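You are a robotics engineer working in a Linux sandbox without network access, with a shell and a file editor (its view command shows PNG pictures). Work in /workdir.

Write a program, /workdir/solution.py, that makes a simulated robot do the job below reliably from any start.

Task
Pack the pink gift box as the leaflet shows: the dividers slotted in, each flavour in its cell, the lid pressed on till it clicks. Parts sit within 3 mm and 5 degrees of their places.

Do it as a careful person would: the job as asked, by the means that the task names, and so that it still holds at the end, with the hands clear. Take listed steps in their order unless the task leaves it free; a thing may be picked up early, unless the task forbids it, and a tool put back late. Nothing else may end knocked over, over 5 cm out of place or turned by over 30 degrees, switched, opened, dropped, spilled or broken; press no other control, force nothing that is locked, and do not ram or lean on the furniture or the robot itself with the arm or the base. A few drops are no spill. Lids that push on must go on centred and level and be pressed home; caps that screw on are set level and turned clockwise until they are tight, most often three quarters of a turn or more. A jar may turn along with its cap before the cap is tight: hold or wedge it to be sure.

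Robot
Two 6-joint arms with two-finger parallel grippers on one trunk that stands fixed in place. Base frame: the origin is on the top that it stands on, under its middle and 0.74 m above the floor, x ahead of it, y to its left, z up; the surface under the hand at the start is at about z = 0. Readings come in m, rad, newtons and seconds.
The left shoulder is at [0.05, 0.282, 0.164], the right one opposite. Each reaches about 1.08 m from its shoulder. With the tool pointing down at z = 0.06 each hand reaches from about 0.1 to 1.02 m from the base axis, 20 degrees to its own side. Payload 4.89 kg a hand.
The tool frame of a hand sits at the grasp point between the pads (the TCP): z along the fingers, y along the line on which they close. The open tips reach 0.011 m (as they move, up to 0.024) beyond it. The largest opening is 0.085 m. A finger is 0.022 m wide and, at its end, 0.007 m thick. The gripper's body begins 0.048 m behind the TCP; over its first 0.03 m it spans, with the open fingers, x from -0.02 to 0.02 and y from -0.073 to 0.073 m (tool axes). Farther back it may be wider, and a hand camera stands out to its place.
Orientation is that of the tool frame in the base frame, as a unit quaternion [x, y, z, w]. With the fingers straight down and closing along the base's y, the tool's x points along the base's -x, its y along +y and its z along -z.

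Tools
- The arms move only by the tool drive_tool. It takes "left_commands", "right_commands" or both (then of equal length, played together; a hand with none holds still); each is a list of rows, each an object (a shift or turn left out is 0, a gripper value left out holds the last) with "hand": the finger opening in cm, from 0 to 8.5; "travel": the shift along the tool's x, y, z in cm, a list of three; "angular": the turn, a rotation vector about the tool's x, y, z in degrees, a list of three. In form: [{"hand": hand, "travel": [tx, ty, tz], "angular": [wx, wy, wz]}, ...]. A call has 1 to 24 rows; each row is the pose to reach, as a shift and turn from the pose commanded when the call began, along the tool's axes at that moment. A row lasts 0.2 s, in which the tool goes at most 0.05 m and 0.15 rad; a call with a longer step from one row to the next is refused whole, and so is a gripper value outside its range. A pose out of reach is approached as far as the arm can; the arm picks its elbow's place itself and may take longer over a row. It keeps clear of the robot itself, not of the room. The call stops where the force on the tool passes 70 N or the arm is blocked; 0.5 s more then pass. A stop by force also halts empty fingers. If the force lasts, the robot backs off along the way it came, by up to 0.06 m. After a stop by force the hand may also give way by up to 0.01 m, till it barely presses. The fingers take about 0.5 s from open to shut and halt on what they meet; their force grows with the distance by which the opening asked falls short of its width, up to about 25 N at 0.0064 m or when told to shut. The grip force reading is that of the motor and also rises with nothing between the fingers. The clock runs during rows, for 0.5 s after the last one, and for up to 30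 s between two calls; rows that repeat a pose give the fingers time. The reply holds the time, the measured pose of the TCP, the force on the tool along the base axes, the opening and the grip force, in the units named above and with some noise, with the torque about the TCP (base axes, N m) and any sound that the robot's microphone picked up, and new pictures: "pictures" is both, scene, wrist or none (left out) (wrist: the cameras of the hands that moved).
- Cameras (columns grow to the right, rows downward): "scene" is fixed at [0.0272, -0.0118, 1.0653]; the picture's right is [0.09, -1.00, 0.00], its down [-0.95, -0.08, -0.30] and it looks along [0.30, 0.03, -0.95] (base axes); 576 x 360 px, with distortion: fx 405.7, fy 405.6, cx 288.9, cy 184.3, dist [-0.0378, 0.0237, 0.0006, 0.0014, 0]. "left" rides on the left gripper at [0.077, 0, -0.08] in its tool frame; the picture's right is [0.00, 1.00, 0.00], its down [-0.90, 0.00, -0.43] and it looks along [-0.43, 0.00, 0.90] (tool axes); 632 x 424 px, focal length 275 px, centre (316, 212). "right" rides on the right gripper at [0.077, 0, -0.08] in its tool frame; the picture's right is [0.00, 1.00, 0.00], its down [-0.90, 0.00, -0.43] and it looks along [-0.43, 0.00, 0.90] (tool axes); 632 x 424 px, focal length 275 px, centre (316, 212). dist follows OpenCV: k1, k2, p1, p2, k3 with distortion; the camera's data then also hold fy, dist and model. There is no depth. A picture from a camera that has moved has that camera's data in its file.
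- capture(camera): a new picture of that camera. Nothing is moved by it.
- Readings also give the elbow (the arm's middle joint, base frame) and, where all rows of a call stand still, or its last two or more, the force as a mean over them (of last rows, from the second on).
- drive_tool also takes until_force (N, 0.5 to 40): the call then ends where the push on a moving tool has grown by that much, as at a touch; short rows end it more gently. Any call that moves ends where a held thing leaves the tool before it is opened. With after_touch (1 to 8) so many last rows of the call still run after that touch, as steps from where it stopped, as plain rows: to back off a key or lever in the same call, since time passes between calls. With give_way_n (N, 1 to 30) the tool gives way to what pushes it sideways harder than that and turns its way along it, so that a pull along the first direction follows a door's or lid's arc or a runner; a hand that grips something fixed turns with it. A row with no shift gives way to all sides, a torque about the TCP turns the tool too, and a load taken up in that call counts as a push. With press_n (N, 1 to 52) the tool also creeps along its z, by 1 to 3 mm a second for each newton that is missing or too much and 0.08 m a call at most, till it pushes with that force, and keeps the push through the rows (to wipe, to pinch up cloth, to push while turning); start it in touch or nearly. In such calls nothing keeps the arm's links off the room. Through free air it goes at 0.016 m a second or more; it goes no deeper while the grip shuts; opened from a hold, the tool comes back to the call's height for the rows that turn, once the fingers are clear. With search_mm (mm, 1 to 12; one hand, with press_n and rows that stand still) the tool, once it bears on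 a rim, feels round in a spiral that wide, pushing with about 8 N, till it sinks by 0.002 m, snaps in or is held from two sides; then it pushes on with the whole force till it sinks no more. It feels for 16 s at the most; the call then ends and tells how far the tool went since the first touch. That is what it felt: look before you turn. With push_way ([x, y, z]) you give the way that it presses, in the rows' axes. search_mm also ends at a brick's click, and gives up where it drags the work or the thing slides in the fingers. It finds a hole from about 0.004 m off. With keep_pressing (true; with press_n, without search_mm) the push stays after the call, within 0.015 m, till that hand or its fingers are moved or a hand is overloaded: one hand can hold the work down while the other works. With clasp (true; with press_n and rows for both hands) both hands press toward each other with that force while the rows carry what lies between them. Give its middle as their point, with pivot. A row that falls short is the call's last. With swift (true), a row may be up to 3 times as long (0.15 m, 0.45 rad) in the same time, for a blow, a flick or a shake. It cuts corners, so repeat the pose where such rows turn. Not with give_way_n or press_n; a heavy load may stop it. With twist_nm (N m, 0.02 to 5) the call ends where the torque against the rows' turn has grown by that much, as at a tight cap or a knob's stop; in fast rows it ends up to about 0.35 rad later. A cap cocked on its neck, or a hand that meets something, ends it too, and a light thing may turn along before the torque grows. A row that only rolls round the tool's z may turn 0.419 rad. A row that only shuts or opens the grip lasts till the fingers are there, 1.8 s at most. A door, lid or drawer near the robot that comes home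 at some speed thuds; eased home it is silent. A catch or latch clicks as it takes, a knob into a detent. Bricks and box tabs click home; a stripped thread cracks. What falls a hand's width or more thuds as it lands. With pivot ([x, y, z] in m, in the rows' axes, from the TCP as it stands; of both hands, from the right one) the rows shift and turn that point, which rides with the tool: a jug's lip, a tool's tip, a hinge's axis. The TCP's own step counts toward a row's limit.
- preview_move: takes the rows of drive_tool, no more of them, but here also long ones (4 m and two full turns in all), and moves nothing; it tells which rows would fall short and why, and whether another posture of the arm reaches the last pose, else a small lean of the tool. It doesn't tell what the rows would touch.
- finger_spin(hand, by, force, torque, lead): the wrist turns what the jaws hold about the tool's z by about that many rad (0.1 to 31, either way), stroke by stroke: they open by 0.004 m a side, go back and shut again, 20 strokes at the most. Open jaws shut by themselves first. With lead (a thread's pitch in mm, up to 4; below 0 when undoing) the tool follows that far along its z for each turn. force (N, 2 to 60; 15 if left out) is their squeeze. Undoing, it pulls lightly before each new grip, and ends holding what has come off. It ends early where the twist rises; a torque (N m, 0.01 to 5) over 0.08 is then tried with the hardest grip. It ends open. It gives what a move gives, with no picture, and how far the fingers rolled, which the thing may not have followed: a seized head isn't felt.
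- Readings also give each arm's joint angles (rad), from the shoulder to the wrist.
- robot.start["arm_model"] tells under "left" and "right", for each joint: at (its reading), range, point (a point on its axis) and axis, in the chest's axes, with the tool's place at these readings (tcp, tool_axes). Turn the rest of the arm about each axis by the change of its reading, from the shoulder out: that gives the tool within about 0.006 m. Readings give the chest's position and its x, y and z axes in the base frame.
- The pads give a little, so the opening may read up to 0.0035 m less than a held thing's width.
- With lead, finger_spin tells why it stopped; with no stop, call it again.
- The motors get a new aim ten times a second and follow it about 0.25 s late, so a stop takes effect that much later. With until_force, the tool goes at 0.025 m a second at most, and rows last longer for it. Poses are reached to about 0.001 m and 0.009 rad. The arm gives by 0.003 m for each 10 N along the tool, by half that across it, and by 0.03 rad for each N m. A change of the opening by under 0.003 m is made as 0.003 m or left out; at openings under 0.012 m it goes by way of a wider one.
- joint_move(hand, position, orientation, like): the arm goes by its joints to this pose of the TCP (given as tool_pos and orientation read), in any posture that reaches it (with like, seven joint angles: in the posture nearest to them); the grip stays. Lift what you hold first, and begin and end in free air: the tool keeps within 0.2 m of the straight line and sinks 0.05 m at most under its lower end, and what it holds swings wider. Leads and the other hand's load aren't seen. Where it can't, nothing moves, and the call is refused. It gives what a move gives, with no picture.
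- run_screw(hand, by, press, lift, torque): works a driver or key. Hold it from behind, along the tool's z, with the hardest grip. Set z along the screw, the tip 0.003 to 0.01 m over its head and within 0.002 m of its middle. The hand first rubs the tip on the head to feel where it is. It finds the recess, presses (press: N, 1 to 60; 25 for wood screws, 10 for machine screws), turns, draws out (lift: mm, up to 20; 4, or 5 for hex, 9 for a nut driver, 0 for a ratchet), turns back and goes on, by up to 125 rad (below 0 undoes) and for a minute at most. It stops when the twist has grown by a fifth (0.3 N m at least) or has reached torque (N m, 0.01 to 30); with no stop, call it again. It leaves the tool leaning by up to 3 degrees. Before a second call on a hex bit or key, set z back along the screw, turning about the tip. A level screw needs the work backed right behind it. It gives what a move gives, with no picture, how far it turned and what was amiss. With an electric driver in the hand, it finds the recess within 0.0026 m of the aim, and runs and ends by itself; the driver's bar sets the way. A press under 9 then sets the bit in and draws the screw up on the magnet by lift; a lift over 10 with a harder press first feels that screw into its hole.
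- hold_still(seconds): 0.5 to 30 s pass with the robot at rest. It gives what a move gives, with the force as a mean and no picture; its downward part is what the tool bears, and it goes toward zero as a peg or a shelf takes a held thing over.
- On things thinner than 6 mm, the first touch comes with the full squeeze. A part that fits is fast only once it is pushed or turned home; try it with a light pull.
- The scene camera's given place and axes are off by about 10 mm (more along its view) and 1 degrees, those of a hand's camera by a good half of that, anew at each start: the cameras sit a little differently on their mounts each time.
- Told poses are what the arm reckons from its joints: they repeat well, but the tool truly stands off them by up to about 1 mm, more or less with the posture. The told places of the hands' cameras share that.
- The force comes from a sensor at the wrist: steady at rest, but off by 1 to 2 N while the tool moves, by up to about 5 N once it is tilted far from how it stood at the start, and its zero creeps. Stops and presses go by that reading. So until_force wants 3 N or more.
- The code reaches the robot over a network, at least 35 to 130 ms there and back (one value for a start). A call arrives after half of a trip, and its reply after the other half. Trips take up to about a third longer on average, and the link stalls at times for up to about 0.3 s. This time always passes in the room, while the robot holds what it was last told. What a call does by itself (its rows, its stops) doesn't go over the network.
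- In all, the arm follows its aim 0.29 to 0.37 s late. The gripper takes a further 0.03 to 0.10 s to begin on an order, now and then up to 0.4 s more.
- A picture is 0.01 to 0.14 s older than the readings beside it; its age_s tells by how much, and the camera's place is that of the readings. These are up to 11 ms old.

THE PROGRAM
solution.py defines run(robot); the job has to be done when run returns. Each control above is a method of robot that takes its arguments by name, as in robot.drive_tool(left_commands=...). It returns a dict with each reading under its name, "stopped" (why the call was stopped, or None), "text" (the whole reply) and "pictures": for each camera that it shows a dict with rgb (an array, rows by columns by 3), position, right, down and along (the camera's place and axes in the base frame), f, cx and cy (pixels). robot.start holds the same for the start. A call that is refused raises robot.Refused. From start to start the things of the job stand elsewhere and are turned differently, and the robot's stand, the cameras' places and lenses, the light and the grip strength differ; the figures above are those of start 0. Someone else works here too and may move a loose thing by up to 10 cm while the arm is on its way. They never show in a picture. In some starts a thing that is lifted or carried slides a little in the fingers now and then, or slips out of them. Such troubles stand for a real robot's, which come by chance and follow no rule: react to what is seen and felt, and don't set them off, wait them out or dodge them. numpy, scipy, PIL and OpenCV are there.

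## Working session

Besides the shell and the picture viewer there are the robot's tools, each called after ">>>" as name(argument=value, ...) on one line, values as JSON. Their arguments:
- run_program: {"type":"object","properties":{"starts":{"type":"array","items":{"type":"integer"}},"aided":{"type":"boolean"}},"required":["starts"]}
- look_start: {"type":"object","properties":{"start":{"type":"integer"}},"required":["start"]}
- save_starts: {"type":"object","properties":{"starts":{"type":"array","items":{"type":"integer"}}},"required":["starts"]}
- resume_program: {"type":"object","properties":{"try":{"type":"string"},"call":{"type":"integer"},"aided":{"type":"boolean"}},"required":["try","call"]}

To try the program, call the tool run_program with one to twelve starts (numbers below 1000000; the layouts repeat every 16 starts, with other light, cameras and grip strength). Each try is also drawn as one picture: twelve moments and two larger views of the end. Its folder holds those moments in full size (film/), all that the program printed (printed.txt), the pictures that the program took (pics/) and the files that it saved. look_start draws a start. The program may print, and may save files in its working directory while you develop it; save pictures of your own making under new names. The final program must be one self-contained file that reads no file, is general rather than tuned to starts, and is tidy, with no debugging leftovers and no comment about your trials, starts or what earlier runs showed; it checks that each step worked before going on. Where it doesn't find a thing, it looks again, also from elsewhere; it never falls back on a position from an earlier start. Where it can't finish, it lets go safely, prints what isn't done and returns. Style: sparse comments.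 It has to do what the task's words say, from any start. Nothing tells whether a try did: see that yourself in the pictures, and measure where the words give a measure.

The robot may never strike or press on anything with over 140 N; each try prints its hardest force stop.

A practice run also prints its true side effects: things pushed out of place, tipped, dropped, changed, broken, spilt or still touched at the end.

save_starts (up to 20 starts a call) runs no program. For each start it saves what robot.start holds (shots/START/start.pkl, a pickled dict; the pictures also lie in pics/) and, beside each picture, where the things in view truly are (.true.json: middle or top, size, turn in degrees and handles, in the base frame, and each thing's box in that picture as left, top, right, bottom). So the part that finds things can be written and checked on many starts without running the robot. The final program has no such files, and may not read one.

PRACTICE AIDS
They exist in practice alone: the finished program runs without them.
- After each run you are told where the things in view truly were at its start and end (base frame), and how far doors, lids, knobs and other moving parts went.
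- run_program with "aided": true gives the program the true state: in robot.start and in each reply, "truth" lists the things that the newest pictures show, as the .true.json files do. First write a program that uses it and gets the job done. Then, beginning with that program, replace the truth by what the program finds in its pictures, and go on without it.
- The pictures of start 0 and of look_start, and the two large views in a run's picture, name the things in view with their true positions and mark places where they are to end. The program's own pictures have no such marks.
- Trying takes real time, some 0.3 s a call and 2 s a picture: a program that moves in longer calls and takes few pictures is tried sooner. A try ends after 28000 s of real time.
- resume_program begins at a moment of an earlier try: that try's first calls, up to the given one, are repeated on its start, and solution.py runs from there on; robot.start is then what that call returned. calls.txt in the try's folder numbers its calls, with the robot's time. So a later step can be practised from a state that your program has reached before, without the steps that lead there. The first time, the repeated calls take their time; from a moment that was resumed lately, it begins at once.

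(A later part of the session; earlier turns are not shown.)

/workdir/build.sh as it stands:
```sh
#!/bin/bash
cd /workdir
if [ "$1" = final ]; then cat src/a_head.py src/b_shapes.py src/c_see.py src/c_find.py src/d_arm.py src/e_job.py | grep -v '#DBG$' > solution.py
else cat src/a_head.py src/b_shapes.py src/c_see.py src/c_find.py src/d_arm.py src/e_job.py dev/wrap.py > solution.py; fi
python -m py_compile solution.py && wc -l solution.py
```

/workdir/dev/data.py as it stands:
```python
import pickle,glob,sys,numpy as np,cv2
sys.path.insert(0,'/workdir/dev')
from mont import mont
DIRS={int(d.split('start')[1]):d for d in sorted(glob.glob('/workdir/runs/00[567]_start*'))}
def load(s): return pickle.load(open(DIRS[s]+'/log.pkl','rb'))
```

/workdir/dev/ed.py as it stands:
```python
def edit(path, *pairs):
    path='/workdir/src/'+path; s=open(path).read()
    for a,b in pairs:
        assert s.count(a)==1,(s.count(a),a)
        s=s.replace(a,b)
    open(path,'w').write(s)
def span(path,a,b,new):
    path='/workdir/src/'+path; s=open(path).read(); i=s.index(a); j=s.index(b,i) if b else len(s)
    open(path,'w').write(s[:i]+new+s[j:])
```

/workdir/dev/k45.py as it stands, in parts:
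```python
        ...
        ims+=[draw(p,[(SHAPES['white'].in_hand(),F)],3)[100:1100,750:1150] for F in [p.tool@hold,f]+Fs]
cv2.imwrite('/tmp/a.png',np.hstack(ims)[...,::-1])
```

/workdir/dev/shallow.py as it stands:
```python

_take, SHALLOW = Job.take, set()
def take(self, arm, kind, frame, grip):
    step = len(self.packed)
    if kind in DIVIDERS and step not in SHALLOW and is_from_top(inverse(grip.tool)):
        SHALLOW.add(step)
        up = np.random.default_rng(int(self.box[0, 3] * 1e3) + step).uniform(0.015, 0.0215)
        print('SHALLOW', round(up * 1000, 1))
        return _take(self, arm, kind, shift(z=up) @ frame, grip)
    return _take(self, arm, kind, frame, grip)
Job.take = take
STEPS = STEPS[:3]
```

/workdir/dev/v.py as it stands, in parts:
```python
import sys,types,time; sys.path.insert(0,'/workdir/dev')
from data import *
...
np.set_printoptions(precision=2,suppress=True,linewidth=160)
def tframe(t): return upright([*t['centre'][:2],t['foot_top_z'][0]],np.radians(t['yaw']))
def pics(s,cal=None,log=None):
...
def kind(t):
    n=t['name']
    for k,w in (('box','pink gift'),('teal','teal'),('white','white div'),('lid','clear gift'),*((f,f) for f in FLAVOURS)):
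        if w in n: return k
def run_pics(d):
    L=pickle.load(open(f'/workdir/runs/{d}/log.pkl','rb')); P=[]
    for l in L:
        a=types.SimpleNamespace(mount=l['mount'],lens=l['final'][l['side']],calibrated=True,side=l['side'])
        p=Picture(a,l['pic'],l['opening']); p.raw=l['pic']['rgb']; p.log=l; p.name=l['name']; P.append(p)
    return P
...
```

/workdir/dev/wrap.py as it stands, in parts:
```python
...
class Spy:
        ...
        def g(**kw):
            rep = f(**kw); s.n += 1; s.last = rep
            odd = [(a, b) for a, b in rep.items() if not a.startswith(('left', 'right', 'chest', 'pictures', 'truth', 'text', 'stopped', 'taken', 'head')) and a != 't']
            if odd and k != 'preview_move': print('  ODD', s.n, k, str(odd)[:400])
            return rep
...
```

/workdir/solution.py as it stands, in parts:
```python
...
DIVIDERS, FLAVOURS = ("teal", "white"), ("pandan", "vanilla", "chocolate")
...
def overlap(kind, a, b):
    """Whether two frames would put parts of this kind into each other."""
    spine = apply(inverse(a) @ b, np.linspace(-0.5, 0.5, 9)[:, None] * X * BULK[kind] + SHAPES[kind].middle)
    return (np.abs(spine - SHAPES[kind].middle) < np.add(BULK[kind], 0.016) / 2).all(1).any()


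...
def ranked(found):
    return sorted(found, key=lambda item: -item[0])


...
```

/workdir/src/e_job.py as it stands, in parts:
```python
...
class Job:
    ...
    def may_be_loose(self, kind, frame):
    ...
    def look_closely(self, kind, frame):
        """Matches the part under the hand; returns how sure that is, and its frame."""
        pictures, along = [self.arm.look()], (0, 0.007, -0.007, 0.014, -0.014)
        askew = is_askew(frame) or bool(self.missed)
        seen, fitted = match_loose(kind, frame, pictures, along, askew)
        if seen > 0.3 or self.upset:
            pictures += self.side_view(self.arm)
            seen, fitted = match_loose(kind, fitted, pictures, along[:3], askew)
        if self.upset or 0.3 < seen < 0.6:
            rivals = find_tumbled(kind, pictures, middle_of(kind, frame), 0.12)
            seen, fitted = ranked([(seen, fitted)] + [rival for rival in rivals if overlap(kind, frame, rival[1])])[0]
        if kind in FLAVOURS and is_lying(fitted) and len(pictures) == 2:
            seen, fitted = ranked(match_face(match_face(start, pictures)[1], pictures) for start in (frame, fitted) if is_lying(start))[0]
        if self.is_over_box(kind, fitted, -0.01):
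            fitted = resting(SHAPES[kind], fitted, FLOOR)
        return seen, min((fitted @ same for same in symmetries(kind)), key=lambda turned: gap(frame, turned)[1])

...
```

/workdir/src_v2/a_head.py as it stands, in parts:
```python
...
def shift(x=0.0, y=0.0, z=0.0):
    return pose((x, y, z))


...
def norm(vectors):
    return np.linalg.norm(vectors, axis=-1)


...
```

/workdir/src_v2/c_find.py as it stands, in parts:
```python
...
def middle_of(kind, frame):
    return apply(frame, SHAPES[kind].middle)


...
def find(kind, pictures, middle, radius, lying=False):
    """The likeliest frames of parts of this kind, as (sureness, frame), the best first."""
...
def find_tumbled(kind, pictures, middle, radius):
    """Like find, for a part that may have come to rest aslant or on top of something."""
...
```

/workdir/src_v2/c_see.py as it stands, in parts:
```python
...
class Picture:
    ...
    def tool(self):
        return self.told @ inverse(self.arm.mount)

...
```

>>> run_program(starts=[69,1,3,10], aided=true)

```text
start 69: the program ran to its end; ended at 683 s after 415 calls; force stops 0; side effects: none; picture: runs/030_start69/film.png
truly, at the start (base frame, m): pink gift box middle [0.41, 0.016, 0.023], turned 117.0 degrees; short teal divider middle [0.182, 0.037, 0.02], turned 27.0 degrees; long white divider middle [0.287, -0.235, 0.028], turned -95.0 degrees; long white divider middle [0.098, -0.095, 0.02], turned 103.0 degrees; pandan filled cracker middle [0.217, 0.284, 0.039], turned -97.0 degrees; vanilla filled cracker middle [0.274, 0.277, 0.039], turned -97.0 degrees; chocolate filled cracker middle [0.159, 0.291, 0.039], turned -97.0 degrees; pandan filled cracker middle [0.205, 0.189, 0.039], turned -97.0 degrees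; vanilla filled cracker middle [0.263, 0.182, 0.039], turned -97.0 degrees; chocolate filled cracker middle [0.148, 0.196, 0.039], turned -97.0 degrees; clear gift box lid middle [0.436, -0.219, 0.032], turned -92.0 degrees; gift box leaflet middle [0.616, 0.068, 0.133], turned -90.0 degrees; divider rack middle [0.287, -0.235, 0.01], turned -95.0 degrees
truly, at the end (base frame, m): pink gift box middle [0.41, 0.016, 0.023], turned 117.0 degrees; short teal divider middle [0.411, 0.016, 0.024], turned 27.0 degrees; long white divider middle [0.394, 0.008, 0.024], turned -63.0 degrees; long white divider middle [0.427, 0.025, 0.024], turned 117.0 degrees; pandan filled cracker middle [0.217, 0.284, 0.039], turned -97.0 degrees; vanilla filled cracker middle [0.274, 0.277, 0.039], turned -97.0 degrees; chocolate filled cracker middle [0.159, 0.291, 0.039], turned -97.0 degrees; pandan filled cracker middle [0.205, 0.189, 0.039], turned -97.0 degrees; vanilla filled cracker middle [0.263, 0.182, 0.039], turned -97.0 degrees; chocolate filled cracker middle [0.148, 0.196, 0.039], turned -97.0 degrees; clear gift box lid middle [0.436, -0.219, 0.032], turned -92.0 degrees; snack box tuck flap middle [0.379, -0.69, 0.248], turned to 0.0 degrees (shut 90.0, open 0.0); snack box lid middle [0.379, -0.69, 0.143], turned to 0.0 degrees (shut 90.0, open 0.0); snack box left lid wing middle [0.379, -0.565, 0.146], turned to 0.0 degrees (shut 90.0, open 0.0); snack box right lid wing middle [0.379, -0.814, 0.146], turned to 0.0 degrees (shut 90.0, open 0.0); snack box left wall top middle [0.305, -0.586, 0.071], turned to 90.0 degrees (shut 90.0, open 0.0)
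truly, parts that move: snack box left outer wall turns from 90 (shut) to 0 (open) degrees: 89.6 at the start, 89.6 to 89.6 on the way, 89.6 at the end; snack box left lid wing turns from 90 (shut) to 0 (open) degrees: 0 at the start, 0 to 0 on the way, 0 at the end; snack box tuck flap turns from 90 (shut) to 0 (open) degrees: 0 at the start, 0 to 0 on the way, 0 at the end; snack box lid turns from 90 (shut) to 0 (open) degrees: 0 at the start, 0 to 0 on the way, 0 at the end; snack box right lid wing turns from 90 (shut) to 0 (open) degrees: 0 at the start, 0 to 0 on the way, 0 at the end; snack box left wall top turns from 90 (shut) to 0 (open) degrees: 90 at the start, 90 to 90 on the way, 90 at the end
[87/410] [88/413] box 0.99 [ 0.31 -0.34] -0.1
seated white 1.06 [ 0.48 -0.11 -0.08] [ 0.06  0.09 -0.03]
END cpu 186 real 822

start 1: the program ran to its end; ended at 325 s after 227 calls; force stops 0; side effects: none; picture: runs/030_start1/film.png
truly, at the start (base frame, m): pink gift box middle [0.358, 0.017, 0.023], turned 128.0 degrees; short teal divider middle [0.149, -0.32, 0.005], turned -1.0 degrees; long white divider middle [0.161, 0.113, 0.02], turned -131.0 degrees; long white divider middle [0.252, -0.196, 0.028], turned -84.0 degrees; pandan filled cracker middle [0.348, 0.293, 0.039], turned -97.0 degrees; vanilla filled cracker middle [0.405, 0.285, 0.039], turned -97.0 degrees; chocolate filled cracker middle [0.29, 0.3, 0.039], turned -97.0 degrees; pandan filled cracker middle [0.336, 0.197, 0.039], turned -97.0 degrees; vanilla filled cracker middle [0.393, 0.19, 0.039], turned -97.0 degrees; chocolate filled cracker middle [0.278, 0.205, 0.039], turned -97.0 degrees; clear gift box lid middle [0.402, -0.205, 0.032], turned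 -99.0 degrees; gift box leaflet middle [0.617, 0.014, 0.133], turned -89.0 degrees; cracker rack middle [0.342, 0.245, 0.012], turned -97.0 degrees; divider rack middle [0.212, -0.2, 0.01], turned -84.0 degrees
truly, at the end (base frame, m): pink gift box middle [0.357, 0.015, 0.023], turned 129.0 degrees; short teal divider middle [0.357, 0.016, 0.024], turned 39.0 degrees; long white divider middle [0.343, 0.004, 0.024], turned 129.0 degrees; long white divider middle [0.372, 0.027, 0.024], turned -50.0 degrees; vanilla filled cracker middle [0.405, 0.285, 0.039], turned -97.0 degrees; vanilla filled cracker middle [0.393, 0.19, 0.039], turned -97.0 degrees; clear gift box lid middle [0.402, -0.205, 0.032], turned -99.0 degrees; snack box tuck flap middle [0.379, -0.69, 0.248], turned to 0.0 degrees (shut 90.0, open 0.0); snack box lid middle [0.379, -0.69, 0.143], turned to 0.0 degrees (shut 90.0, open 0.0); snack box left lid wing middle [0.379, -0.565, 0.146], turned to 0.0 degrees (shut 90.0, open 0.0); snack box right lid wing middle [0.379, -0.815, 0.146], turned to 0.0 degrees (shut 90.0, open 0.0); snack box left wall top middle [0.305, -0.586, 0.071], turned to 90.0 degrees (shut 90.0, open 0.0); snack box back wall middle [0.379, -0.69, 0.036], turned to 90.0 degrees (shut 90.0, open 0.0); snack box right wall top middle [0.305, -0.794, 0.071], turned to 90.0 degrees (shut 90.0, open 0.0); snack box left inner wall middle [0.305, -0.589, 0.037], turned to 90.0 degrees (shut 90.0, open 0.0); snack box left outer wall middle [0.305, -0.584, 0.036], turned to 89.6 degrees (shut 90.0, open 0.0)
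truly, parts that move: snack box tuck flap turns from 90 (shut) to 0 (open) degrees: 0 at the start, 0 to 0 on the way, 0 at the end; snack box lid turns from 90 (shut) to 0 (open) degrees: 0 at the start, 0 to 0 on the way, 0 at the end; snack box left lid wing turns from 90 (shut) to 0 (open) degrees: 0 at the start, 0 to 0 on the way, 0 at the end; snack box left outer wall turns from 90 (shut) to 0 (open) degrees: 89.6 at the start, 89.6 to 89.6 on the way, 89.6 at the end; snack box right lid wing turns from 90 (shut) to 0 (open) degrees: 0 at the start, 0 to 0 on the way, 0 at the end; snack box left wall top turns from 90 (shut) to 0 (open) degrees: 90 at the start, 90 to 90 on the way, 90 at the end; snack box back wall turns from 90 (shut) to 0 (open) degrees: 90 at the start, 90 to 90 on the way, 90 at the end; snack box right wall top turns from 90 (shut) to 0 (open) degrees: 90 at the start, 90 to 90 on the way, 90 at the end
[35/221] [36/224] box 1.0 [ 0.26 -1.25] 0.33
seated white 1.06 [-0.25  0.22 -0.31] [-0.08  0.01  0.21]
END cpu 16 real 361

start 3: the program ran to its end; ended at 709 s after 421 calls; force stops 0; side effects: none; picture: runs/030_start3/film.png
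truly, at the start (base frame, m): pink gift box middle [0.282, 0.068, 0.023], turned 5.0 degrees; short teal divider middle [0.364, -0.072, 0.02], turned 151.0 degrees; long white divider middle [0.095, 0.086, 0.02], turned -75.0 degrees; long white divider middle [0.043, -0.18, 0.02], turned -58.0 degrees; pandan filled cracker middle [0.295, 0.31, 0.039], turned -94.0 degrees; vanilla filled cracker middle [0.353, 0.306, 0.039], turned -94.0 degrees; chocolate filled cracker middle [0.237, 0.315, 0.039], turned -94.0 degrees; pandan filled cracker middle [0.288, 0.215, 0.039], turned -94.0 degrees; vanilla filled cracker middle [0.346, 0.211, 0.039], turned -94.0 degrees; chocolate filled cracker middle [0.23, 0.219, 0.039], turned -94.0 degrees; clear gift box lid middle [0.452, -0.279, 0.032], turned -169.0 degrees; gift box leaflet middle [0.574, 0.03, 0.133], turned -90.0 degrees; cracker rack middle [0.291, 0.263, 0.012], turned -94.0 degrees
truly, at the end (base frame, m): pink gift box middle [0.282, 0.067, 0.023], turned 5.0 degrees; short teal divider middle [0.282, 0.067, 0.024], turned 95.0 degrees; long white divider middle [0.28, 0.085, 0.024], turned 5.0 degrees; long white divider middle [0.283, 0.048, 0.024], turned 5.0 degrees; pandan filled cracker middle [0.295, 0.31, 0.039], turned -94.0 degrees; vanilla filled cracker middle [0.353, 0.306, 0.039], turned -94.0 degrees; chocolate filled cracker middle [0.237, 0.315, 0.039], turned -94.0 degrees; pandan filled cracker middle [0.288, 0.215, 0.039], turned -94.0 degrees; vanilla filled cracker middle [0.346, 0.211, 0.039], turned -94.0 degrees; chocolate filled cracker middle [0.23, 0.219, 0.039], turned -94.0 degrees; clear gift box lid middle [0.452, -0.279, 0.032], turned -169.0 degrees; snack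 box tuck flap middle [0.329, -0.69, 0.248], turned to 0.0 degrees (shut 90.0, open 0.0); snack box lid middle [0.329, -0.69, 0.143], turned to 0.0 degrees (shut 90.0, open 0.0); snack box left lid wing middle [0.329, -0.565, 0.146], turned to 0.0 degrees (shut 90.0, open 0.0); snack box right lid wing middle [0.329, -0.815, 0.146], turned to 0.0 degrees (shut 90.0, open 0.0); snack box back wall middle [0.329, -0.69, 0.036], turned to 90.0 degrees (shut 90.0, open 0.0)
truly, parts that move: snack box tuck flap turns from 90 (shut) to 0 (open) degrees: 0 at the start, 0 to 0 on the way, 0 at the end; snack box lid turns from 90 (shut) to 0 (open) degrees: 0 at the start, 0 to 0 on the way, 0 at the end; snack box left lid wing turns from 90 (shut) to 0 (open) degrees: 0 at the start, 0 to 0 on the way, 0 at the end; snack box right lid wing turns from 90 (shut) to 0 (open) degrees: 0 at the start, 0 to 0 on the way, 0 at the end; snack box back wall turns from 90 (shut) to 0 (open) degrees: 90 at the start, 90 to 90 on the way, 90 at the end; snack box left wall top turns from 90 (shut) to 0 (open) degrees: 90 at the start, 90 to 90 on the way, 90 at the end; snack box left outer wall turns from 90 (shut) to 0 (open) degrees: 89.6 at the start, 89.6 to 89.6 on the way, 89.6 at the end
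[82/415] [83/418] box 0.99 [-0.22 -0.6 ] -0.07
seated white 1.06 [ 0.62 -0.13 -0.1 ] [ 0.09 -0.09 -0.13]
END cpu 170 real 843

start 10: the program ran to its end; ended at 994 s after 604 calls; force stops 0; side effects: none; picture: runs/030_start10/film.png
truly, at the start (base frame, m): pink gift box middle [0.119, 0.159, 0.023], turned 109.0 degrees; short teal divider middle [0.107, -0.051, 0.02], turned -142.0 degrees; long white divider middle [0.303, 0.15, 0.02], turned 157.0 degrees; long white divider middle [0.434, 0.147, 0.02], turned -117.0 degrees; pandan filled cracker middle [0.411, 0.424, 0.039], turned -96.0 degrees; vanilla filled cracker middle [0.469, 0.418, 0.039], turned -96.0 degrees; chocolate filled cracker middle [0.354, 0.431, 0.039], turned -96.0 degrees; pandan filled cracker middle [0.401, 0.329, 0.039], turned -96.0 degrees; vanilla filled cracker middle [0.458, 0.323, 0.039], turned -96.0 degrees; chocolate filled cracker middle [0.343, 0.335, 0.039], turned -96.0 degrees; clear gift box lid middle [0.426, -0.045, 0.032], turned 93.0 degrees; gift box leaflet middle [0.614, 0.174, 0.133], turned -90.0 degrees; cracker rack middle [0.406, 0.377, 0.012], turned -96.0 degrees; divider rack middle [0.275, -0.045, 0.01], turned -90.0 degrees; drink middle [0.395, -0.265, 0.02], turned -90.0 degrees
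truly, at the end (base frame, m): pink gift box middle [0.119, 0.16, 0.023], turned 109.0 degrees; short teal divider middle [0.119, 0.16, 0.024], turned -161.0 degrees; long white divider middle [0.101, 0.153, 0.024], turned -71.0 degrees; long white divider middle [0.137, 0.165, 0.024], turned 109.0 degrees; pandan filled cracker middle [0.411, 0.424, 0.039], turned -96.0 degrees; vanilla filled cracker middle [0.469, 0.418, 0.039], turned -96.0 degrees; chocolate filled cracker middle [0.354, 0.431, 0.039], turned -96.0 degrees; pandan filled cracker middle [0.401, 0.329, 0.039], turned -96.0 degrees; vanilla filled cracker middle [0.458, 0.323, 0.039], turned -96.0 degrees; chocolate filled cracker middle [0.343, 0.335, 0.039], turned -96.0 degrees; clear gift box lid middle [0.426, -0.045, 0.032], turned 93.0 degrees; snack box tuck flap middle [0.379, -0.54, 0.248], turned to 0.0 degrees (shut 90.0, open 0.0); snack box right lid wing middle [0.379, -0.665, 0.146], turned to 0.0 degrees (shut 90.0, open 0.0); snack box lid middle [0.379, -0.54, 0.143], turned to 0.0 degrees (shut 90.0, open 0.0); snack box right wall top middle [0.305, -0.644, 0.071], turned to 90.0 degrees (shut 90.0, open 0.0); snack box right inner wall middle [0.305, -0.641, 0.037], turned to 90.0 degrees (shut 90.0, open 0.0)
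truly, parts that move: snack box left lid wing turns from 90 (shut) to 0 (open) degrees: 0 at the start, 0 to 0 on the way, 0 at the end; snack box back wall turns from 90 (shut) to 0 (open) degrees: 90 at the start, 90 to 90 on the way, 90 at the end; snack box left wall top turns from 90 (shut) to 0 (open) degrees: 90 at the start, 90 to 90 on the way, 90 at the end; snack box tuck flap turns from 90 (shut) to 0 (open) degrees: 0 at the start, 0 to 0 on the way, 0 at the end; snack box lid turns from 90 (shut) to 0 (open) degrees: 0 at the start, 0 to 0 on the way, 0 at the end; snack box right lid wing turns from 90 (shut) to 0 (open) degrees: 0 at the start, 0 to 0 on the way, 0 at the end; snack box right back ear turns from 90 (shut) to 0 (open) degrees: 89.6 at the start, 89.6 to 89.6 on the way, 89.6 at the end; snack box right inner wall turns from 90 (shut) to 0 (open) degrees: 90 at the start, 90 to 90 on the way, 90 at the end
[121/599] [122/602] box 0.9 [0.09 0.68] -0.2
seated white 1.05 [0.52 0.09 0.24] [-0.09 -0.13 -0.2 ]
END cpu 259 real 1202
```

```bash
cd /workdir && python3 dev/res.py 030; for s in 69 1 3 10; do echo; echo == $s; grep -E "SHALLOW|held|white:|teal:|seated|gripped" runs/030_start$s/out.txt | cut -c1-130; done
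```

```text
030_start1 |teal Lfe held0.08 <19/109 SHALLOW 16.8> P20 |whit R <26/156 SHALLOW 18.9> |whit R <32/192 SHALLOW 17.9> taps2 <36/224 END cpu 16 real 361>
030_start10 |teal Rf <17/66 SHALLOW 21.0> <17/66 missed [-0.42 -0.07 0.47] [ 0.48 0.03 -1.56]> <17/66 teal: the fingers did not get it> Rf close0.0 Rfe Rfe <27/111 ODD 115 drive_tool [('heard', 'thud')]> <27/111 STOP stopped in row 5 (right hand): the held thing left the tool; the > <27/111 teal: it slipped out of the fingers> Rfe <32/133 missed [ 0.12 -1.06 1.12] [-0.04 -0.12 -2.05]> <32/133 teal: the fingers did not get it> Rfe Rfe |whit L <45/210 SHALLOW 20.5> <45/210 missed [ 0.36 -0.15 0.01] [-1.01 -0.2 -2.51]> <45/210 white: the fingers did not get it> L close0.47 L L close0.63 Le close0.33 Le <58/264 STOP stopped in row 3 (left hand): the held thing left the tool; the c> <58/264 white: it slipped out of the fingers> Le |whit R <72/344 SHALLOW 20.5> <72/344 missed [0.09 0.16 0.13] [-0.5 -0.17 -2.35]> <72/344 white: the fingers did not get it> R close0.59 <74/358 missed [-0.06 -0.02 0.63] [-0.1 0.05 0.53]> <74/358 white: the fingers did not get it> R close0.52 R close0.57 <78/380 missed [-0.28 -0.07 0.56] [-0.49 -0.06 0.07]> <78/380 white: the fingers did not get it> R close0.54 R close0.44 <85/413 missed [-0.28 -0.4 0.34] [ 0.03 -0.3 -16.62]> <85/413 white: the fingers did not get it> R close0.4 Re close0.34 R Rfe close0.32 Rf L close0.4 <100/485 missed [ 0.14 -0.05 0.23] [ 0.08 -0.21 -0.2 ]> <100/485 white: the fingers did not get it> L close0.43 <102/500 no plan white [-0.02 -0.31 0.03]> Lfe close0.38 <107/522 no plan white [0.1 0.16 0.01]> Re <122/602 END cpu 259 real 1202>
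030_start3 |teal R <17/65 SHALLOW 19.1> taps2 |whit R <23/105 SHALLOW 19.8> <23/105 missed [-0.17 -0.49 0.27] [ 1.04 0.28 -3.12]> <23/105 white: the fingers did not get it> R |whit R <31/155 SHALLOW 19.8> <31/155 missed [ 0.04 -0.33 0.3 ] [ 0.53 0.89 -3.29]> <31/155 white: the fingers did not get it> R Lf close0.63 <35/181 missed [-0.21 0.01 0.63] [-0.03 0.34 -0.2 ]> <35/181 white: the fingers did not get it> Lf close0.6 <37/196 missed [0.11 0.17 0.46] [0.38 0.79 0.22]> <37/196 white: the fingers did not get it> Lf close0.61 Lf close0.27 Lf <49/250 no plan white [ 0.65 -0.24 0. ]> Lf close0.55 Lf close0.52 Lf close0.5 Lf close0.64 Lf close0.63 <59/290 missed [0.05 0.21 0.35] [-0.65 0.66 0.18]> <59/290 white: the fingers did not get it> Lf Lfe close0.39 Lfe close0.38 Re Re taps3 <83/418 END cpu 170 real 843>
030_start69 |teal R <17/64 SHALLOW 18.0> held0.5 |whit R <23/99 SHALLOW 15.8> |whit R <29/135 SHALLOW 19.6> <29/135 missed [-0.08 0.05 0.01] [-0.52 -0.34 -3.64]> <29/135 white: the fingers did not get it> R R close0.51 R close0.51 R close0.59 R close0.58 R close0.57 <41/189 missed [-0.06 -0.12 0.5 ] [-0.15 -0.52 0.2 ]> <41/189 white: the fingers did not get it> R close0.52 R close0.6 R close0.49 R close0.41 <49/227 missed [-0.73 -0.55 -0.16] [ 0.17 -0.06 0.2 ]> <49/227 white: the fingers did not get it> R close0.58 R Re close0.38 R close0.33 Le <69/309 STOP stopped in row 3 (left hand): the held thing left the tool; the c> <69/309 white: it slipped out of the fingers> Le Le <76/341 STOP stopped in row 4 (left hand): the held thing left the tool; the c> <76/341 white: it slipped out of the fingers> Le <88/413 END cpu 186 real 822>

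== 69
SHALLOW 18.0
gripped 0.0099 24.8 [ 0.08 -0.15  0.78]
[18/73] held 0.5 [ -7.91  -0.01 -21.87] [-0.01  9.17 -0.12]
held 0.92 [ -0.07   0.03 -17.53] [-0.02  0.88 -0.05]
[19/75] held 0.99 [-0.11 -0.11  0.29] [ 0.   -0.03 -0.16]
seated teal 1.02 [ 1.03 -0.05 -0.  ] [ 0.01  0.05 -0.23]
SHALLOW 15.8
gripped 0.0099 24.7 [-0.12 -0.06  0.94]
[24/108] held 0.96 [ -2.23  -0.07 -17.04] [-0.01  3.24 -0.11]
[25/110] held 0.9 [-0.04  0.16  0.17] [0.   0.07 0.12]
seated white 1.05 [-0.7  -0.12  0.06] [-0.06 -0.07 -0.15]
SHALLOW 19.6
gripped 0.0 15.5 [ 0.16 -1.05  8.56]
white: the fingers did not get it
gripped 0.0 20.2 [-0.2  -0.05  1.12]
white: the fingers did not get it
gripped 0.0 20.5 [-0.2  -0.49  0.15]
white: the fingers did not get it
gripped 0.04 25.0 [0.7  0.12 0.29]
STOP stopped in row 3 (left hand): the held thing left the tool; the commanded pose is now the measured one []
white: it slipped out of the fingers
gripped 0.04 24.4 [0.12 0.39 0.97]
STOP stopped in row 4 (left hand): the held thing left the tool; the commanded pose is now the measured one []
white: it slipped out of the fingers
gripped 0.04 24.8 [0.09 0.61 0.71]
[82/371] held 0.74 [-1.8  -3.85  0.39] [-0.05  0.4  -0.85]
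gripped 0.0099 25.3 [-0.44 -1.29  1.1 ]
[85/394] held 0.83 [-0.37  0.31  0.39] [-0.    0.02  0.23]
held 0.84 [-0.45  0.31 -0.6 ] [0.26 1.21 0.01]
[86/396] held 0.91 [-0.1  -0.2   0.17] [ 0.    0.05 -0.23]
seated white 1.06 [ 0.48 -0.11 -0.08] [ 0.06  0.09 -0.03]

== 1
gripped 0.04 27.7 [0.22 0.28 0.05]
[17/98] held 0.08 [-1.02  3.49  0.  ] [-0.01  0.    0.36]
held 0.77 [ 13.39 -20.74  -0.  ] [ 0.06  0.03 38.27]
SHALLOW 16.8
gripped 0.012 27.8 [ 3.59 -0.68 -0.28]
[20/122] held 0.92 [ -7.95  -0.45 -10.62] [-0.    0.03  0.11]
[21/128] held 0.93 [-0.14 -0.04  0.05] [-0.    0.03 -0.  ]
[22/130] held 0.94 [-0.01 -0.16 -0.27] [-0.    0.02 -0.16]
seated teal 1.05 [0.8  0.05 0.01] [ 0.01  0.03 -0.05]
SHALLOW 18.9
gripped 0.0099 27.9 [0.11 0.06 1.05]
[27/165] held 0.94 [ -0.3   -0.99 -18.7 ] [-0.    0.12 -0.37]
[28/167] held 0.91 [-0.01 -0.05 -0.04] [-0.    0.04 -0.04]
seated white 1.06 [-0.32  0.01  0.43] [-0.01 -0.16 -0.  ]
SHALLOW 17.9
gripped 0.0099 28.4 [0.38 0.34 1.02]
[33/201] held 0.92 [ -0.44  -0.91 -17.04] [-0.    0.14 -0.28]
[34/203] held 0.92 [-0.03 -0.13  0.18] [-0.  -0.  -0.1]
seated white 1.06 [-0.25  0.22 -0.31] [-0.08  0.01  0.21]

== 3
SHALLOW 19.1
gripped 0.01 35.9 [ 0.19 -0.41  1.15]
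[18/74] held 0.81 [ -0.99  -0.4  -14.26] [ 0.   -0.04 -0.04]
held 0.9 [ 4.66 -0.38 -2.77] [ -0.   -18.68   0.02]
[19/76] held 0.89 [ 0.33 -0.06 -4.25] [0.   0.03 0.02]
seated teal 0.98 [-0.44  0.18  0.06] [-0.01 -0.03 -0.09]
SHALLOW 19.8
gripped 0.0 26.2 [-0.12 -0.37  7.04]
white: the fingers did not get it
gripped 0.01 36.3 [-0.06 -0.57  1.05]
[26/128] held 0.87 [ 0.02 -0.08 -0.05] [0.   0.01 0.3 ]
[27/130] held 0.98 [-0.08 -0.1   0.39] [-0.    0.   -0.07]
seated white 1.06 [-0.78 -0.17  0.18] [-0.07 -0.07 -0.19]
SHALLOW 19.8
gripped 0.0 28.8 [ 0.66 -1.54  9.16]
white: the fingers did not get it
gripped 0.0 28.0 [ 0.66  0.07 -0.01]
white: the fingers did not get it
gripped 0.0 29.1 [0.54 0.33 0.16]
white: the fingers did not get it
gripped 0.0 28.8 [0.74 0.23 0.39]
white: the fingers did not get it
gripped 0.04 36.3 [-0.04 -0.54  0.87]
[77/370] held 0.87 [-0.46 -1.21  0.17] [-0.04 -0.63  0.67]
gripped 0.01 36.0 [-1.54 -0.53  2.52]
[80/394] held 0.98 [-0.21  0.53  1.27] [ 0.    0.05 -0.08]
[81/396] held 1.0 [ 0.05  0.28 -0.7 ] [0.   0.07 0.29]
seated white 1.06 [ 0.62 -0.13 -0.1 ] [ 0.09 -0.09 -0.13]

== 10
SHALLOW 21.0
gripped 0.0 26.4 [0.16 1.   3.84]
teal: the fingers did not get it
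gripped 0.04 33.0 [-0.2  -0.24  0.99]
[27/111] held 0.86 [ 0.39 -1.96  0.22] [-0.07 -0.15  0.61]
STOP stopped in row 5 (right hand): the held thing left the tool; the commanded pose is now the measured one []
teal: it slipped out of the fingers
teal: the fingers did not get it
gripped 0.0405 32.4 [-0.2   0.04  0.18]
[37/159] held 0.88 [-0.25 -2.97 -0.97] [-0.02  1.14  0.16]
gripped 0.0099 32.6 [-1.44  0.26  0.1 ]
[40/183] held 0.96 [ 0.12  0.08 -0.22] [0.   0.08 0.13]
[41/185] held 0.96 [ 0.13  0.11 -1.25] [-0.    0.09 -0.04]
seated teal 1.05 [-0.55 -0.05  0.06] [ 0.   -0.02  0.01]
SHALLOW 20.5
gripped 0.0 26.6 [-1.38 -0.87  5.4 ]
white: the fingers did not get it
gripped 0.038 32.7 [-0.97 -0.15  6.25]
STOP stopped in row 3 (left hand): the held thing left the tool; the commanded pose is now the measured one []
white: it slipped out of the fingers
gripped 0.0405 32.5 [-1.52 -0.58  0.52]
[64/294] held 0.81 [ 0.73 -2.   -0.85] [ 0.04 -0.43 -0.47]
gripped 0.0099 33.1 [ 0.5  -0.01  0.79]
[67/317] held 0.99 [ 0.17 -0.06 -0.16] [-0.    0.04 -0.1 ]
[68/319] held 1.0 [-0.07  0.08  0.36] [0.   0.04 0.04]
seated white 1.06 [-0.57 -0.21 -0.29] [-0.09 -0.08  0.01]
SHALLOW 20.5
gripped 0.0 26.4 [-0.13 -0.16  4.68]
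white: the fingers did not get it
gripped 0.0 27.0 [0.3  0.64 0.57]
white: the fingers did not get it
gripped 0.0 26.4 [0.08 0.54 0.51]
white: the fingers did not get it
white: the fingers did not get it
gripped 0.0 27.1 [-2.07 -0.86  0.6 ]
white: the fingers did not get it
gripped 0.04 33.5 [0.19 0.63 0.36]
[114/551] held 0.86 [ 0.2  -0.9  -0.08] [-0.01 -0.16 -0.05]
gripped 0.0099 33.1 [-1.74 -1.01  0.76]
[117/574] held 0.9 [ 0.36 -0.4   0.49] [-0.    0.07 -0.54]
[118/576] held 0.79 [ 0.02 -0.54 -1.58] [ 0.02  2.59 -0.58]
held 0.99 [-4.58  0.13 -4.61] [0.   8.08 0.6 ]
[119/583] held 0.95 [-0.34  0.28 -3.61] [0.01 2.05 0.14]
[120/585] held 1.0 [-0.29 -0.17  1.07] [-0.    0.05 -0.1 ]
seated white 1.05 [0.52 0.09 0.24] [-0.09 -0.13 -0.2 ]
```

```bash
cd /workdir/dev && cat > k47.py <<'E'
import sys; sys.path.insert(0,'/workdir/dev')
from v import *
ims=[]
for run,idx in (('030_start69',(31,33,40,48)),('030_start3',(32,34,36,58)),('030_start10',(46,73,77,99))):
    P=run_pics(run)
    for i in idx:
        p=P[i]; T=[t for t in p.log['truth'] if kind(t)=='white' and norm(np.array(t['centre'][:2])-p.log['box'][:2,3])>0.05]
        print(run,i,p.name,[(t['centre'],t['yaw'],t['tilt'],t['foot_top_z']) for t in T],p.tool[:3,3])
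        im=cv2.resize(p.raw[:,60:572],(420,348)); cv2.putText(im,f'{run[4:]} {i}',(2,16),0,0.6,(0,0,255),2); ims.append(im)
    del P
cv2.imwrite('/tmp/a.png',np.vstack([np.hstack(ims[i:i+4]) for i in range(0,12,4)])[...,::-1])
E
python3 k47.py; grep -n -A45 "SHALLOW 19.6" ../runs/030_start69/out.txt | cut -c1-200
```

```text
030_start69 31 side_view [([0.115, -0.091, 0.005], 103.0, 90, [0.0, 0.01])] [ 0.05 -0.13  0.12]
030_start69 33 side_view [([0.115, -0.091, 0.005], 103.0, 90, [0.0, 0.01])] [ 0.15 -0.07  0.13]
030_start69 40 look_closely [([0.115, -0.091, 0.005], 103.0, 90, [0.0, 0.01])] [ 0.08 -0.07  0.13]
030_start69 48 look_closely [([0.115, -0.091, 0.005], 103.0, 90, [0.0, 0.01])] [ 0.09 -0.13  0.13]
030_start3 32 look_closely [([0.057, -0.171, 0.005], -58.0, 90, [0.0, 0.01])] [ 0.03 -0.16  0.12]
030_start3 34 look_closely [([0.057, -0.171, 0.005], -58.0, 90, [0.0, 0.01])] [ 0.06 -0.21  0.13]
030_start3 36 look_closely [([0.057, -0.171, 0.005], -58.0, 90, [0.0, 0.01])] [ 0.07 -0.21  0.13]
030_start3 58 look_closely [([0.057, -0.171, 0.005], -58.0, 90, [0.0, 0.01])] [ 0.08 -0.15  0.15]
030_start10 46 look_closely [([0.298, 0.137, 0.005], 157.0, 90, [0.0, 0.01]), ([0.434, 0.147, 0.02], -117.0, 0, [0.0, 0.04])] [0.28 0.16 0.12]
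030_start10 73 look_closely [([0.413, 0.158, 0.005], -117.0, 90, [0.0, 0.01])] [0.42 0.13 0.12]
030_start10 77 look_closely [([0.413, 0.158, 0.005], -117.0, 90, [0.0, 0.01])] [0.45 0.16 0.14]
030_start10 99 look_closely [([0.413, 0.158, 0.005], -117.0, 90, [0.0, 0.01])] [-0.02 -0.23  0.12]
35:SHALLOW 19.6
36-gripped 0.0 15.5 [ 0.16 -1.05  8.56]
37-missed [-0.08  0.05  0.01] [-0.52 -0.34 -3.64]
38-white: the fingers did not get it
39-plan white right 0.9 0.0 0.0318 [ 98.27 -94.96   0.68]
40-[30/146] [31/149] close 0.66 [ 0.79 -3.35 11.15] [-0.35 -6.37 -0.12] [101.41 -93.36  11.81]
41-plan white right 0.9 0.0 0.0318 [101.41 -93.36  11.81]
42-[32/154] [33/157] close 0.51 [-0.89 -5.22 14.71] [-10.34  -6.22  -0.29] [ 96.46 -95.12  26.54]
43-plan white right 0.9 0.0 0.0318 [ 96.46 -95.12  26.54]
44-[34/161] [35/164] close 0.51 [ -4.29  -1.64 -17.57] [ 7.85 -1.59  0.24] [ 90.87 -92.07   9.53]
45-plan white right 0.9 0.0 0.0178 [ 90.87 -92.07   9.53]
46-[36/170] [37/173] close 0.59 [-3.18  3.22 10.89] [-1.47 -3.48  0.  ] [ 88.85 -95.45  20.64]
47-plan white right 0.9 0.0 0.0318 [ 88.85 -95.45  20.64]
48-[38/179] [39/182] close 0.58 [-11.28  -0.26 -12.63] [0.63 0.12 0.22] [ 85.73 -84.22   8.35]
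49-plan white right 0.9 0.0 0.0318 [ 85.73 -84.22   8.35]
50-[40/186] [41/189] close 0.57 [ 1.15  0.03 -5.25] [ 0.77 -4.13 -0.18] [ 85.96 -85.18   3.07]
51-gripped 0.0 20.2 [-0.2  -0.05  1.12]
52-missed [-0.06 -0.12  0.5 ] [-0.15 -0.52  0.2 ]
53-white: the fingers did not get it
54-plan white right 0.9 0.0 0.0318 [ 85.96 -85.18   3.07]
55-[42/201] [43/204] close 0.52 [-12.6    1.22  16.94] [-2.61 -3.28  1.06] [ 87.37 -97.07  20.5 ]
56-plan white right 0.9 0.0 0.0318 [ 87.37 -97.07  20.5 ]
57-[44/209] [45/212] close 0.6 [ -4.58   2.18 -18.67] [ 2.11  0.21 -1.89] [ 89.21 -91.58   2.04]
58-plan white right 0.9 0.0 0.0318 [ 89.21 -91.58   2.04]
59-[46/217] [47/220] close 0.49 [ 2.48  4.63 19.25] [ 2.04 -9.75  0.79] [ 82.6  -90.92  20.86]
60-plan white right 0.9 0.0 0.0318 [ 82.6  -90.92  20.86]
61-[48/224] [49/227] close 0.41 [2.43 1.2  0.75] [1.05 4.31 1.42] [ 80.86 -89.02  21.99]
62-gripped 0.0 20.5 [-0.2  -0.49  0.15]
63-missed [-0.73 -0.55 -0.16] [ 0.17 -0.06  0.2 ]
64-white: the fingers did not get it
65-plan white right 0.9 0.0 0.0318 [ 80.86 -89.02  21.99]
66-[50/239] [51/242] close 0.58 [-6.99  5.55 -2.79] [ 3.11 -1.36 -2.11] [ 84.43 -80.56  20.24]
67-[52/246] [53/249] [54/252] noted white [(0.37, [0.129, -0.07, 0.0], ''), (0.33, [0.292, -0.074, 0.005], 'lying')]
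68-plan white right 0.9 0.0 0.0318 [128.7  -70.12   0.12]
69-[55/257] [56/260] close 0.87 [-20.58  34.04   4.94] [84.33  4.48  4.61] [ 97.28 -94.51   5.02]
70-plan white right 0.9 0.1 0.062 [291.67 -74.     5.19]
71-[57/266] [58/269] close 0.38 [-3.74 19.64 -0.26] [12.92 -3.08 -8.46] [291.44 -70.32  24.85]
72-[59/273] [60/276] [61/279] noted white [(0.43, [0.402, -0.193, 0.004], '')]
73-plan white right 0.9 0.0 0.0318 [ 401.82 -192.62    4.4 ]
74-[62/284] [63/287] close 0.33 [-21.41 -11.25  12.73] [  1.77  15.63 -18.07] [ 416.32 -212.73   15.9 ]
75-[64/292] [65/295] [66/298] [67/301] noted white [(0.91, [0.096, -0.094, 0.006], 'lying'), (0.5, [0.385, -0.209, 0.002], '')]
76-plan white left 0.9 0.1 0.062 [ 95.96 -93.51   5.58]
77-[68/306] [69/309] close 0.84 [-0.01 -0.02 -0.22] [ 0.57  0.27 -0.32] [ 95.74 -93.57   5.56]
78-gripped 0.04 25.0 [0.7  0.12 0.29]
79-STOP stopped in row 3 (left hand): the held thing left the tool; the commanded pose is now the measured one []
80-white: it slipped out of the fingers
```

View /tmp/a.png

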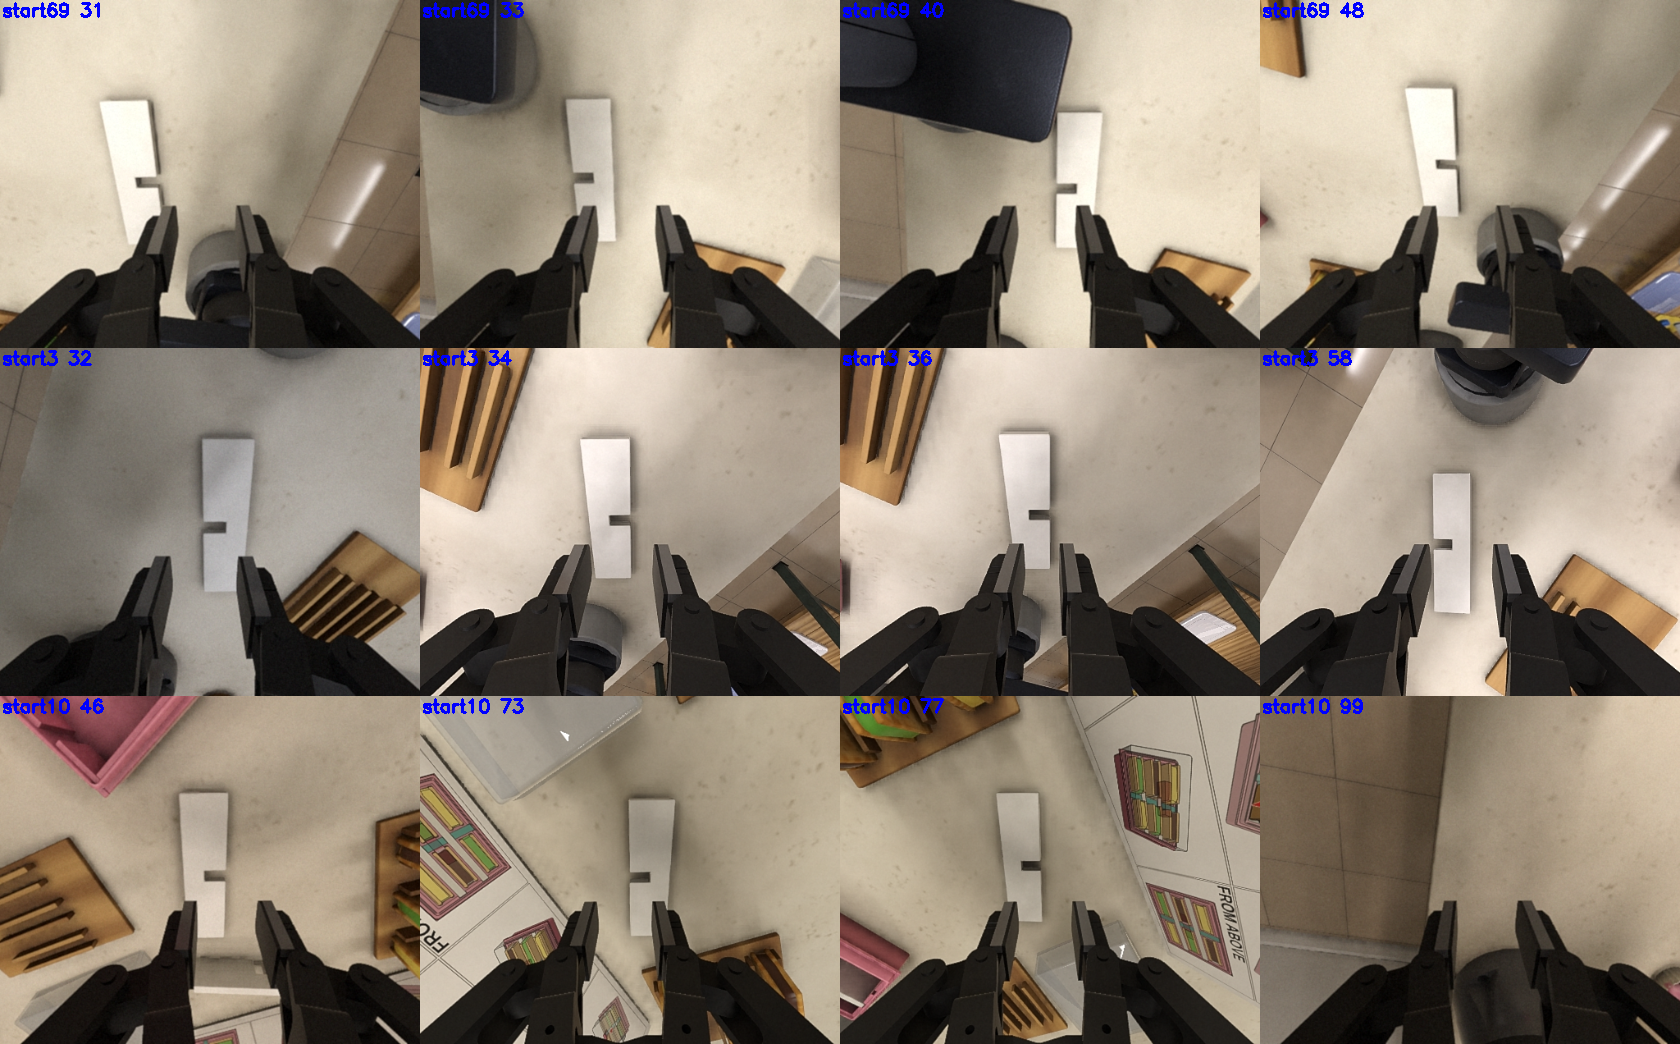

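```bash
cd /workdir/dev && cat > k48.py <<'E'
import sys; sys.path.insert(0,'/workdir/dev')
from v import *
for run,idx in (('030_start69',(30,32,34,40,48)),('030_start3',(32,34,36,58)),('030_start10',(46,73,77))):
    P=run_pics(run)
    for i in idx:
        p=P[i]; t=min((t for t in p.log['truth'] if kind(t)=='white' and t['tilt']>45),key=lambda t:norm(np.array(t['centre'][:2])-p.tool[:2,3]))
        mid=(p.tool@shift(z=0.1))[:3,3]; t0=time.time()
        R=find_tumbled('white',P[i:i+2],mid,0.12); t1=time.time(); F=find('white',P[i:i+2],mid,0.12,lying=True)
        f=lambda R:[(round(float(s),2),((middle_of('white',g)-t['centre'])*1000).round().tolist(),round(np.degrees(np.arccos(abs(g[2,2]))))) for s,g in R[:2]]
        print(run,i,P[i+1].name,'tumbled',f(R),'flat',f(F),round(t1-t0,1),round(time.time()-t1,1))
    if run=='030_start10':
        for i in (117,118,119,120): print(i,[(t['centre'],t['tilt']) for t in P[i].log['truth'] if kind(t)=='white' and t['centre'][2]>0.04])
    del P
E
python3 k48.py
```

```text
030_start69 30 side_view tumbled [(0.76, [1.0, 1.0, -0.0], 90), (0.49, [-6.0, -1.0, 49.0], 25)] flat [(0.61, [-3.0, 19.0, 0.0], 90), (0.26, [99.0, 84.0, 0.0], 90)] 4.9 0.4
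030_start69 32 side_view tumbled [(0.88, [0.0, 0.0, 1.0], 87)] flat [(0.71, [5.0, -18.0, 1.0], 88), (0.3, [-1.0, 115.0, -0.0], 90)] 4.7 0.5
030_start69 34 side_view tumbled [(0.72, [1.0, 0.0, 0.0], 90), (0.51, [7.0, 5.0, 53.0], 23)] flat [(0.64, [2.0, -4.0, 0.0], 90), (0.28, [100.0, -54.0, 0.0], 90)] 5.0 0.4
030_start69 40 side_view tumbled [(0.83, [1.0, 0.0, 0.0], 90), (0.47, [10.0, 34.0, 61.0], 2)] flat [(0.9, [1.0, 0.0, 0.0], 90), (0.27, [56.0, -52.0, -0.0], 90)] 5.0 0.4
030_start69 48 side_view tumbled [(0.79, [1.0, 1.0, 1.0], 88), (0.53, [-3.0, -4.0, 18.0], 35)] flat [(0.83, [1.0, 0.0, 0.0], 89), (0.26, [-40.0, -35.0, 2.0], 90)] 5.1 0.5
030_start3 32 side_view tumbled [(0.81, [1.0, 0.0, 1.0], 89), (0.59, [3.0, 30.0, 45.0], 13)] flat [(0.88, [1.0, 0.0, 0.0], 89), (0.41, [74.0, 16.0, 0.0], 90)] 5.2 0.5
030_start3 34 side_view tumbled [(0.71, [-1.0, 3.0, 1.0], 89), (0.53, [-1.0, -11.0, 49.0], 25)] flat [(0.67, [-7.0, 11.0, 0.0], 90), (0.37, [-37.0, -25.0, -0.0], 90)] 5.2 0.5
030_start3 36 side_view tumbled [(0.87, [-0.0, 1.0, 0.0], 89), (0.6, [-103.0, 58.0, 49.0], 8)] flat [(0.94, [-0.0, 1.0, 0.0], 90), (0.38, [-60.0, 12.0, -0.0], 90)] 4.9 0.5
030_start3 58 side_view tumbled [(0.88, [-1.0, 1.0, 2.0], 86), (0.7, [15.0, 7.0, 26.0], 11)] flat [(0.89, [-1.0, 1.0, 1.0], 89), (0.33, [81.0, -3.0, 0.0], 90)] 5.2 0.5
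030_start10 46 side_view tumbled [(0.83, [136.0, 9.0, 17.0], 2), (0.76, [1.0, -1.0, 3.0], 85)] flat [(0.78, [0.0, -0.0, 0.0], 90), (0.45, [70.0, -83.0, -0.0], 90)] 5.0 0.4
030_start10 73 side_view tumbled [(0.87, [-0.0, -0.0, 1.0], 89), (0.53, [4.0, -143.0, 10.0], 76)] flat [(0.94, [-0.0, -0.0, 0.0], 89), (0.51, [10.0, -144.0, 1.0], 89)] 5.0 0.4
030_start10 77 side_view tumbled [(0.81, [-2.0, -1.0, 1.0], 88), (0.59, [31.0, -108.0, 36.0], 9)] flat [(0.89, [-1.0, -1.0, 1.0], 89), (0.51, [-24.0, -97.0, 0.0], 90)] 4.7 0.4
117 [([0.136, 0.169, 0.153], 3)]
118 [([0.135, 0.167, 0.074], 7)]
119 [([0.136, 0.165, 0.152], 2)]
120 [([0.137, 0.165, 0.08], 0)]
```

```bash
cd /workdir && cat > /tmp/e4.py <<'E'
import sys; sys.path.insert(0,'/workdir/dev')
from ed import *
edit('e_job.py',
('''            rivals = find_tumbled(kind, pictures, middle_of(kind, frame), 0.12)
            seen, fitted = ranked([(seen, fitted)] + [rival for rival in rivals if overlap(kind, frame, rival[1])])[0]
''','''            middle, toppled = middle_of(kind, frame), 0.045 * (kind in DIVIDERS)
            rivals = [(sure, other) for sure, other in find_tumbled(kind, pictures, middle, 0.12) if overlap(kind, frame, other)
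                      or norm((middle_of(kind, other) - middle)[:2]) < toppled and self.may_be_loose(kind, other)]
            seen, fitted = ranked([(seen, fitted)] + rivals)[0]
'''))
E
python3 /tmp/e4.py && ./build.sh && cat dev/shallow.py >> solution.py
```

```text
1716 solution.py
```

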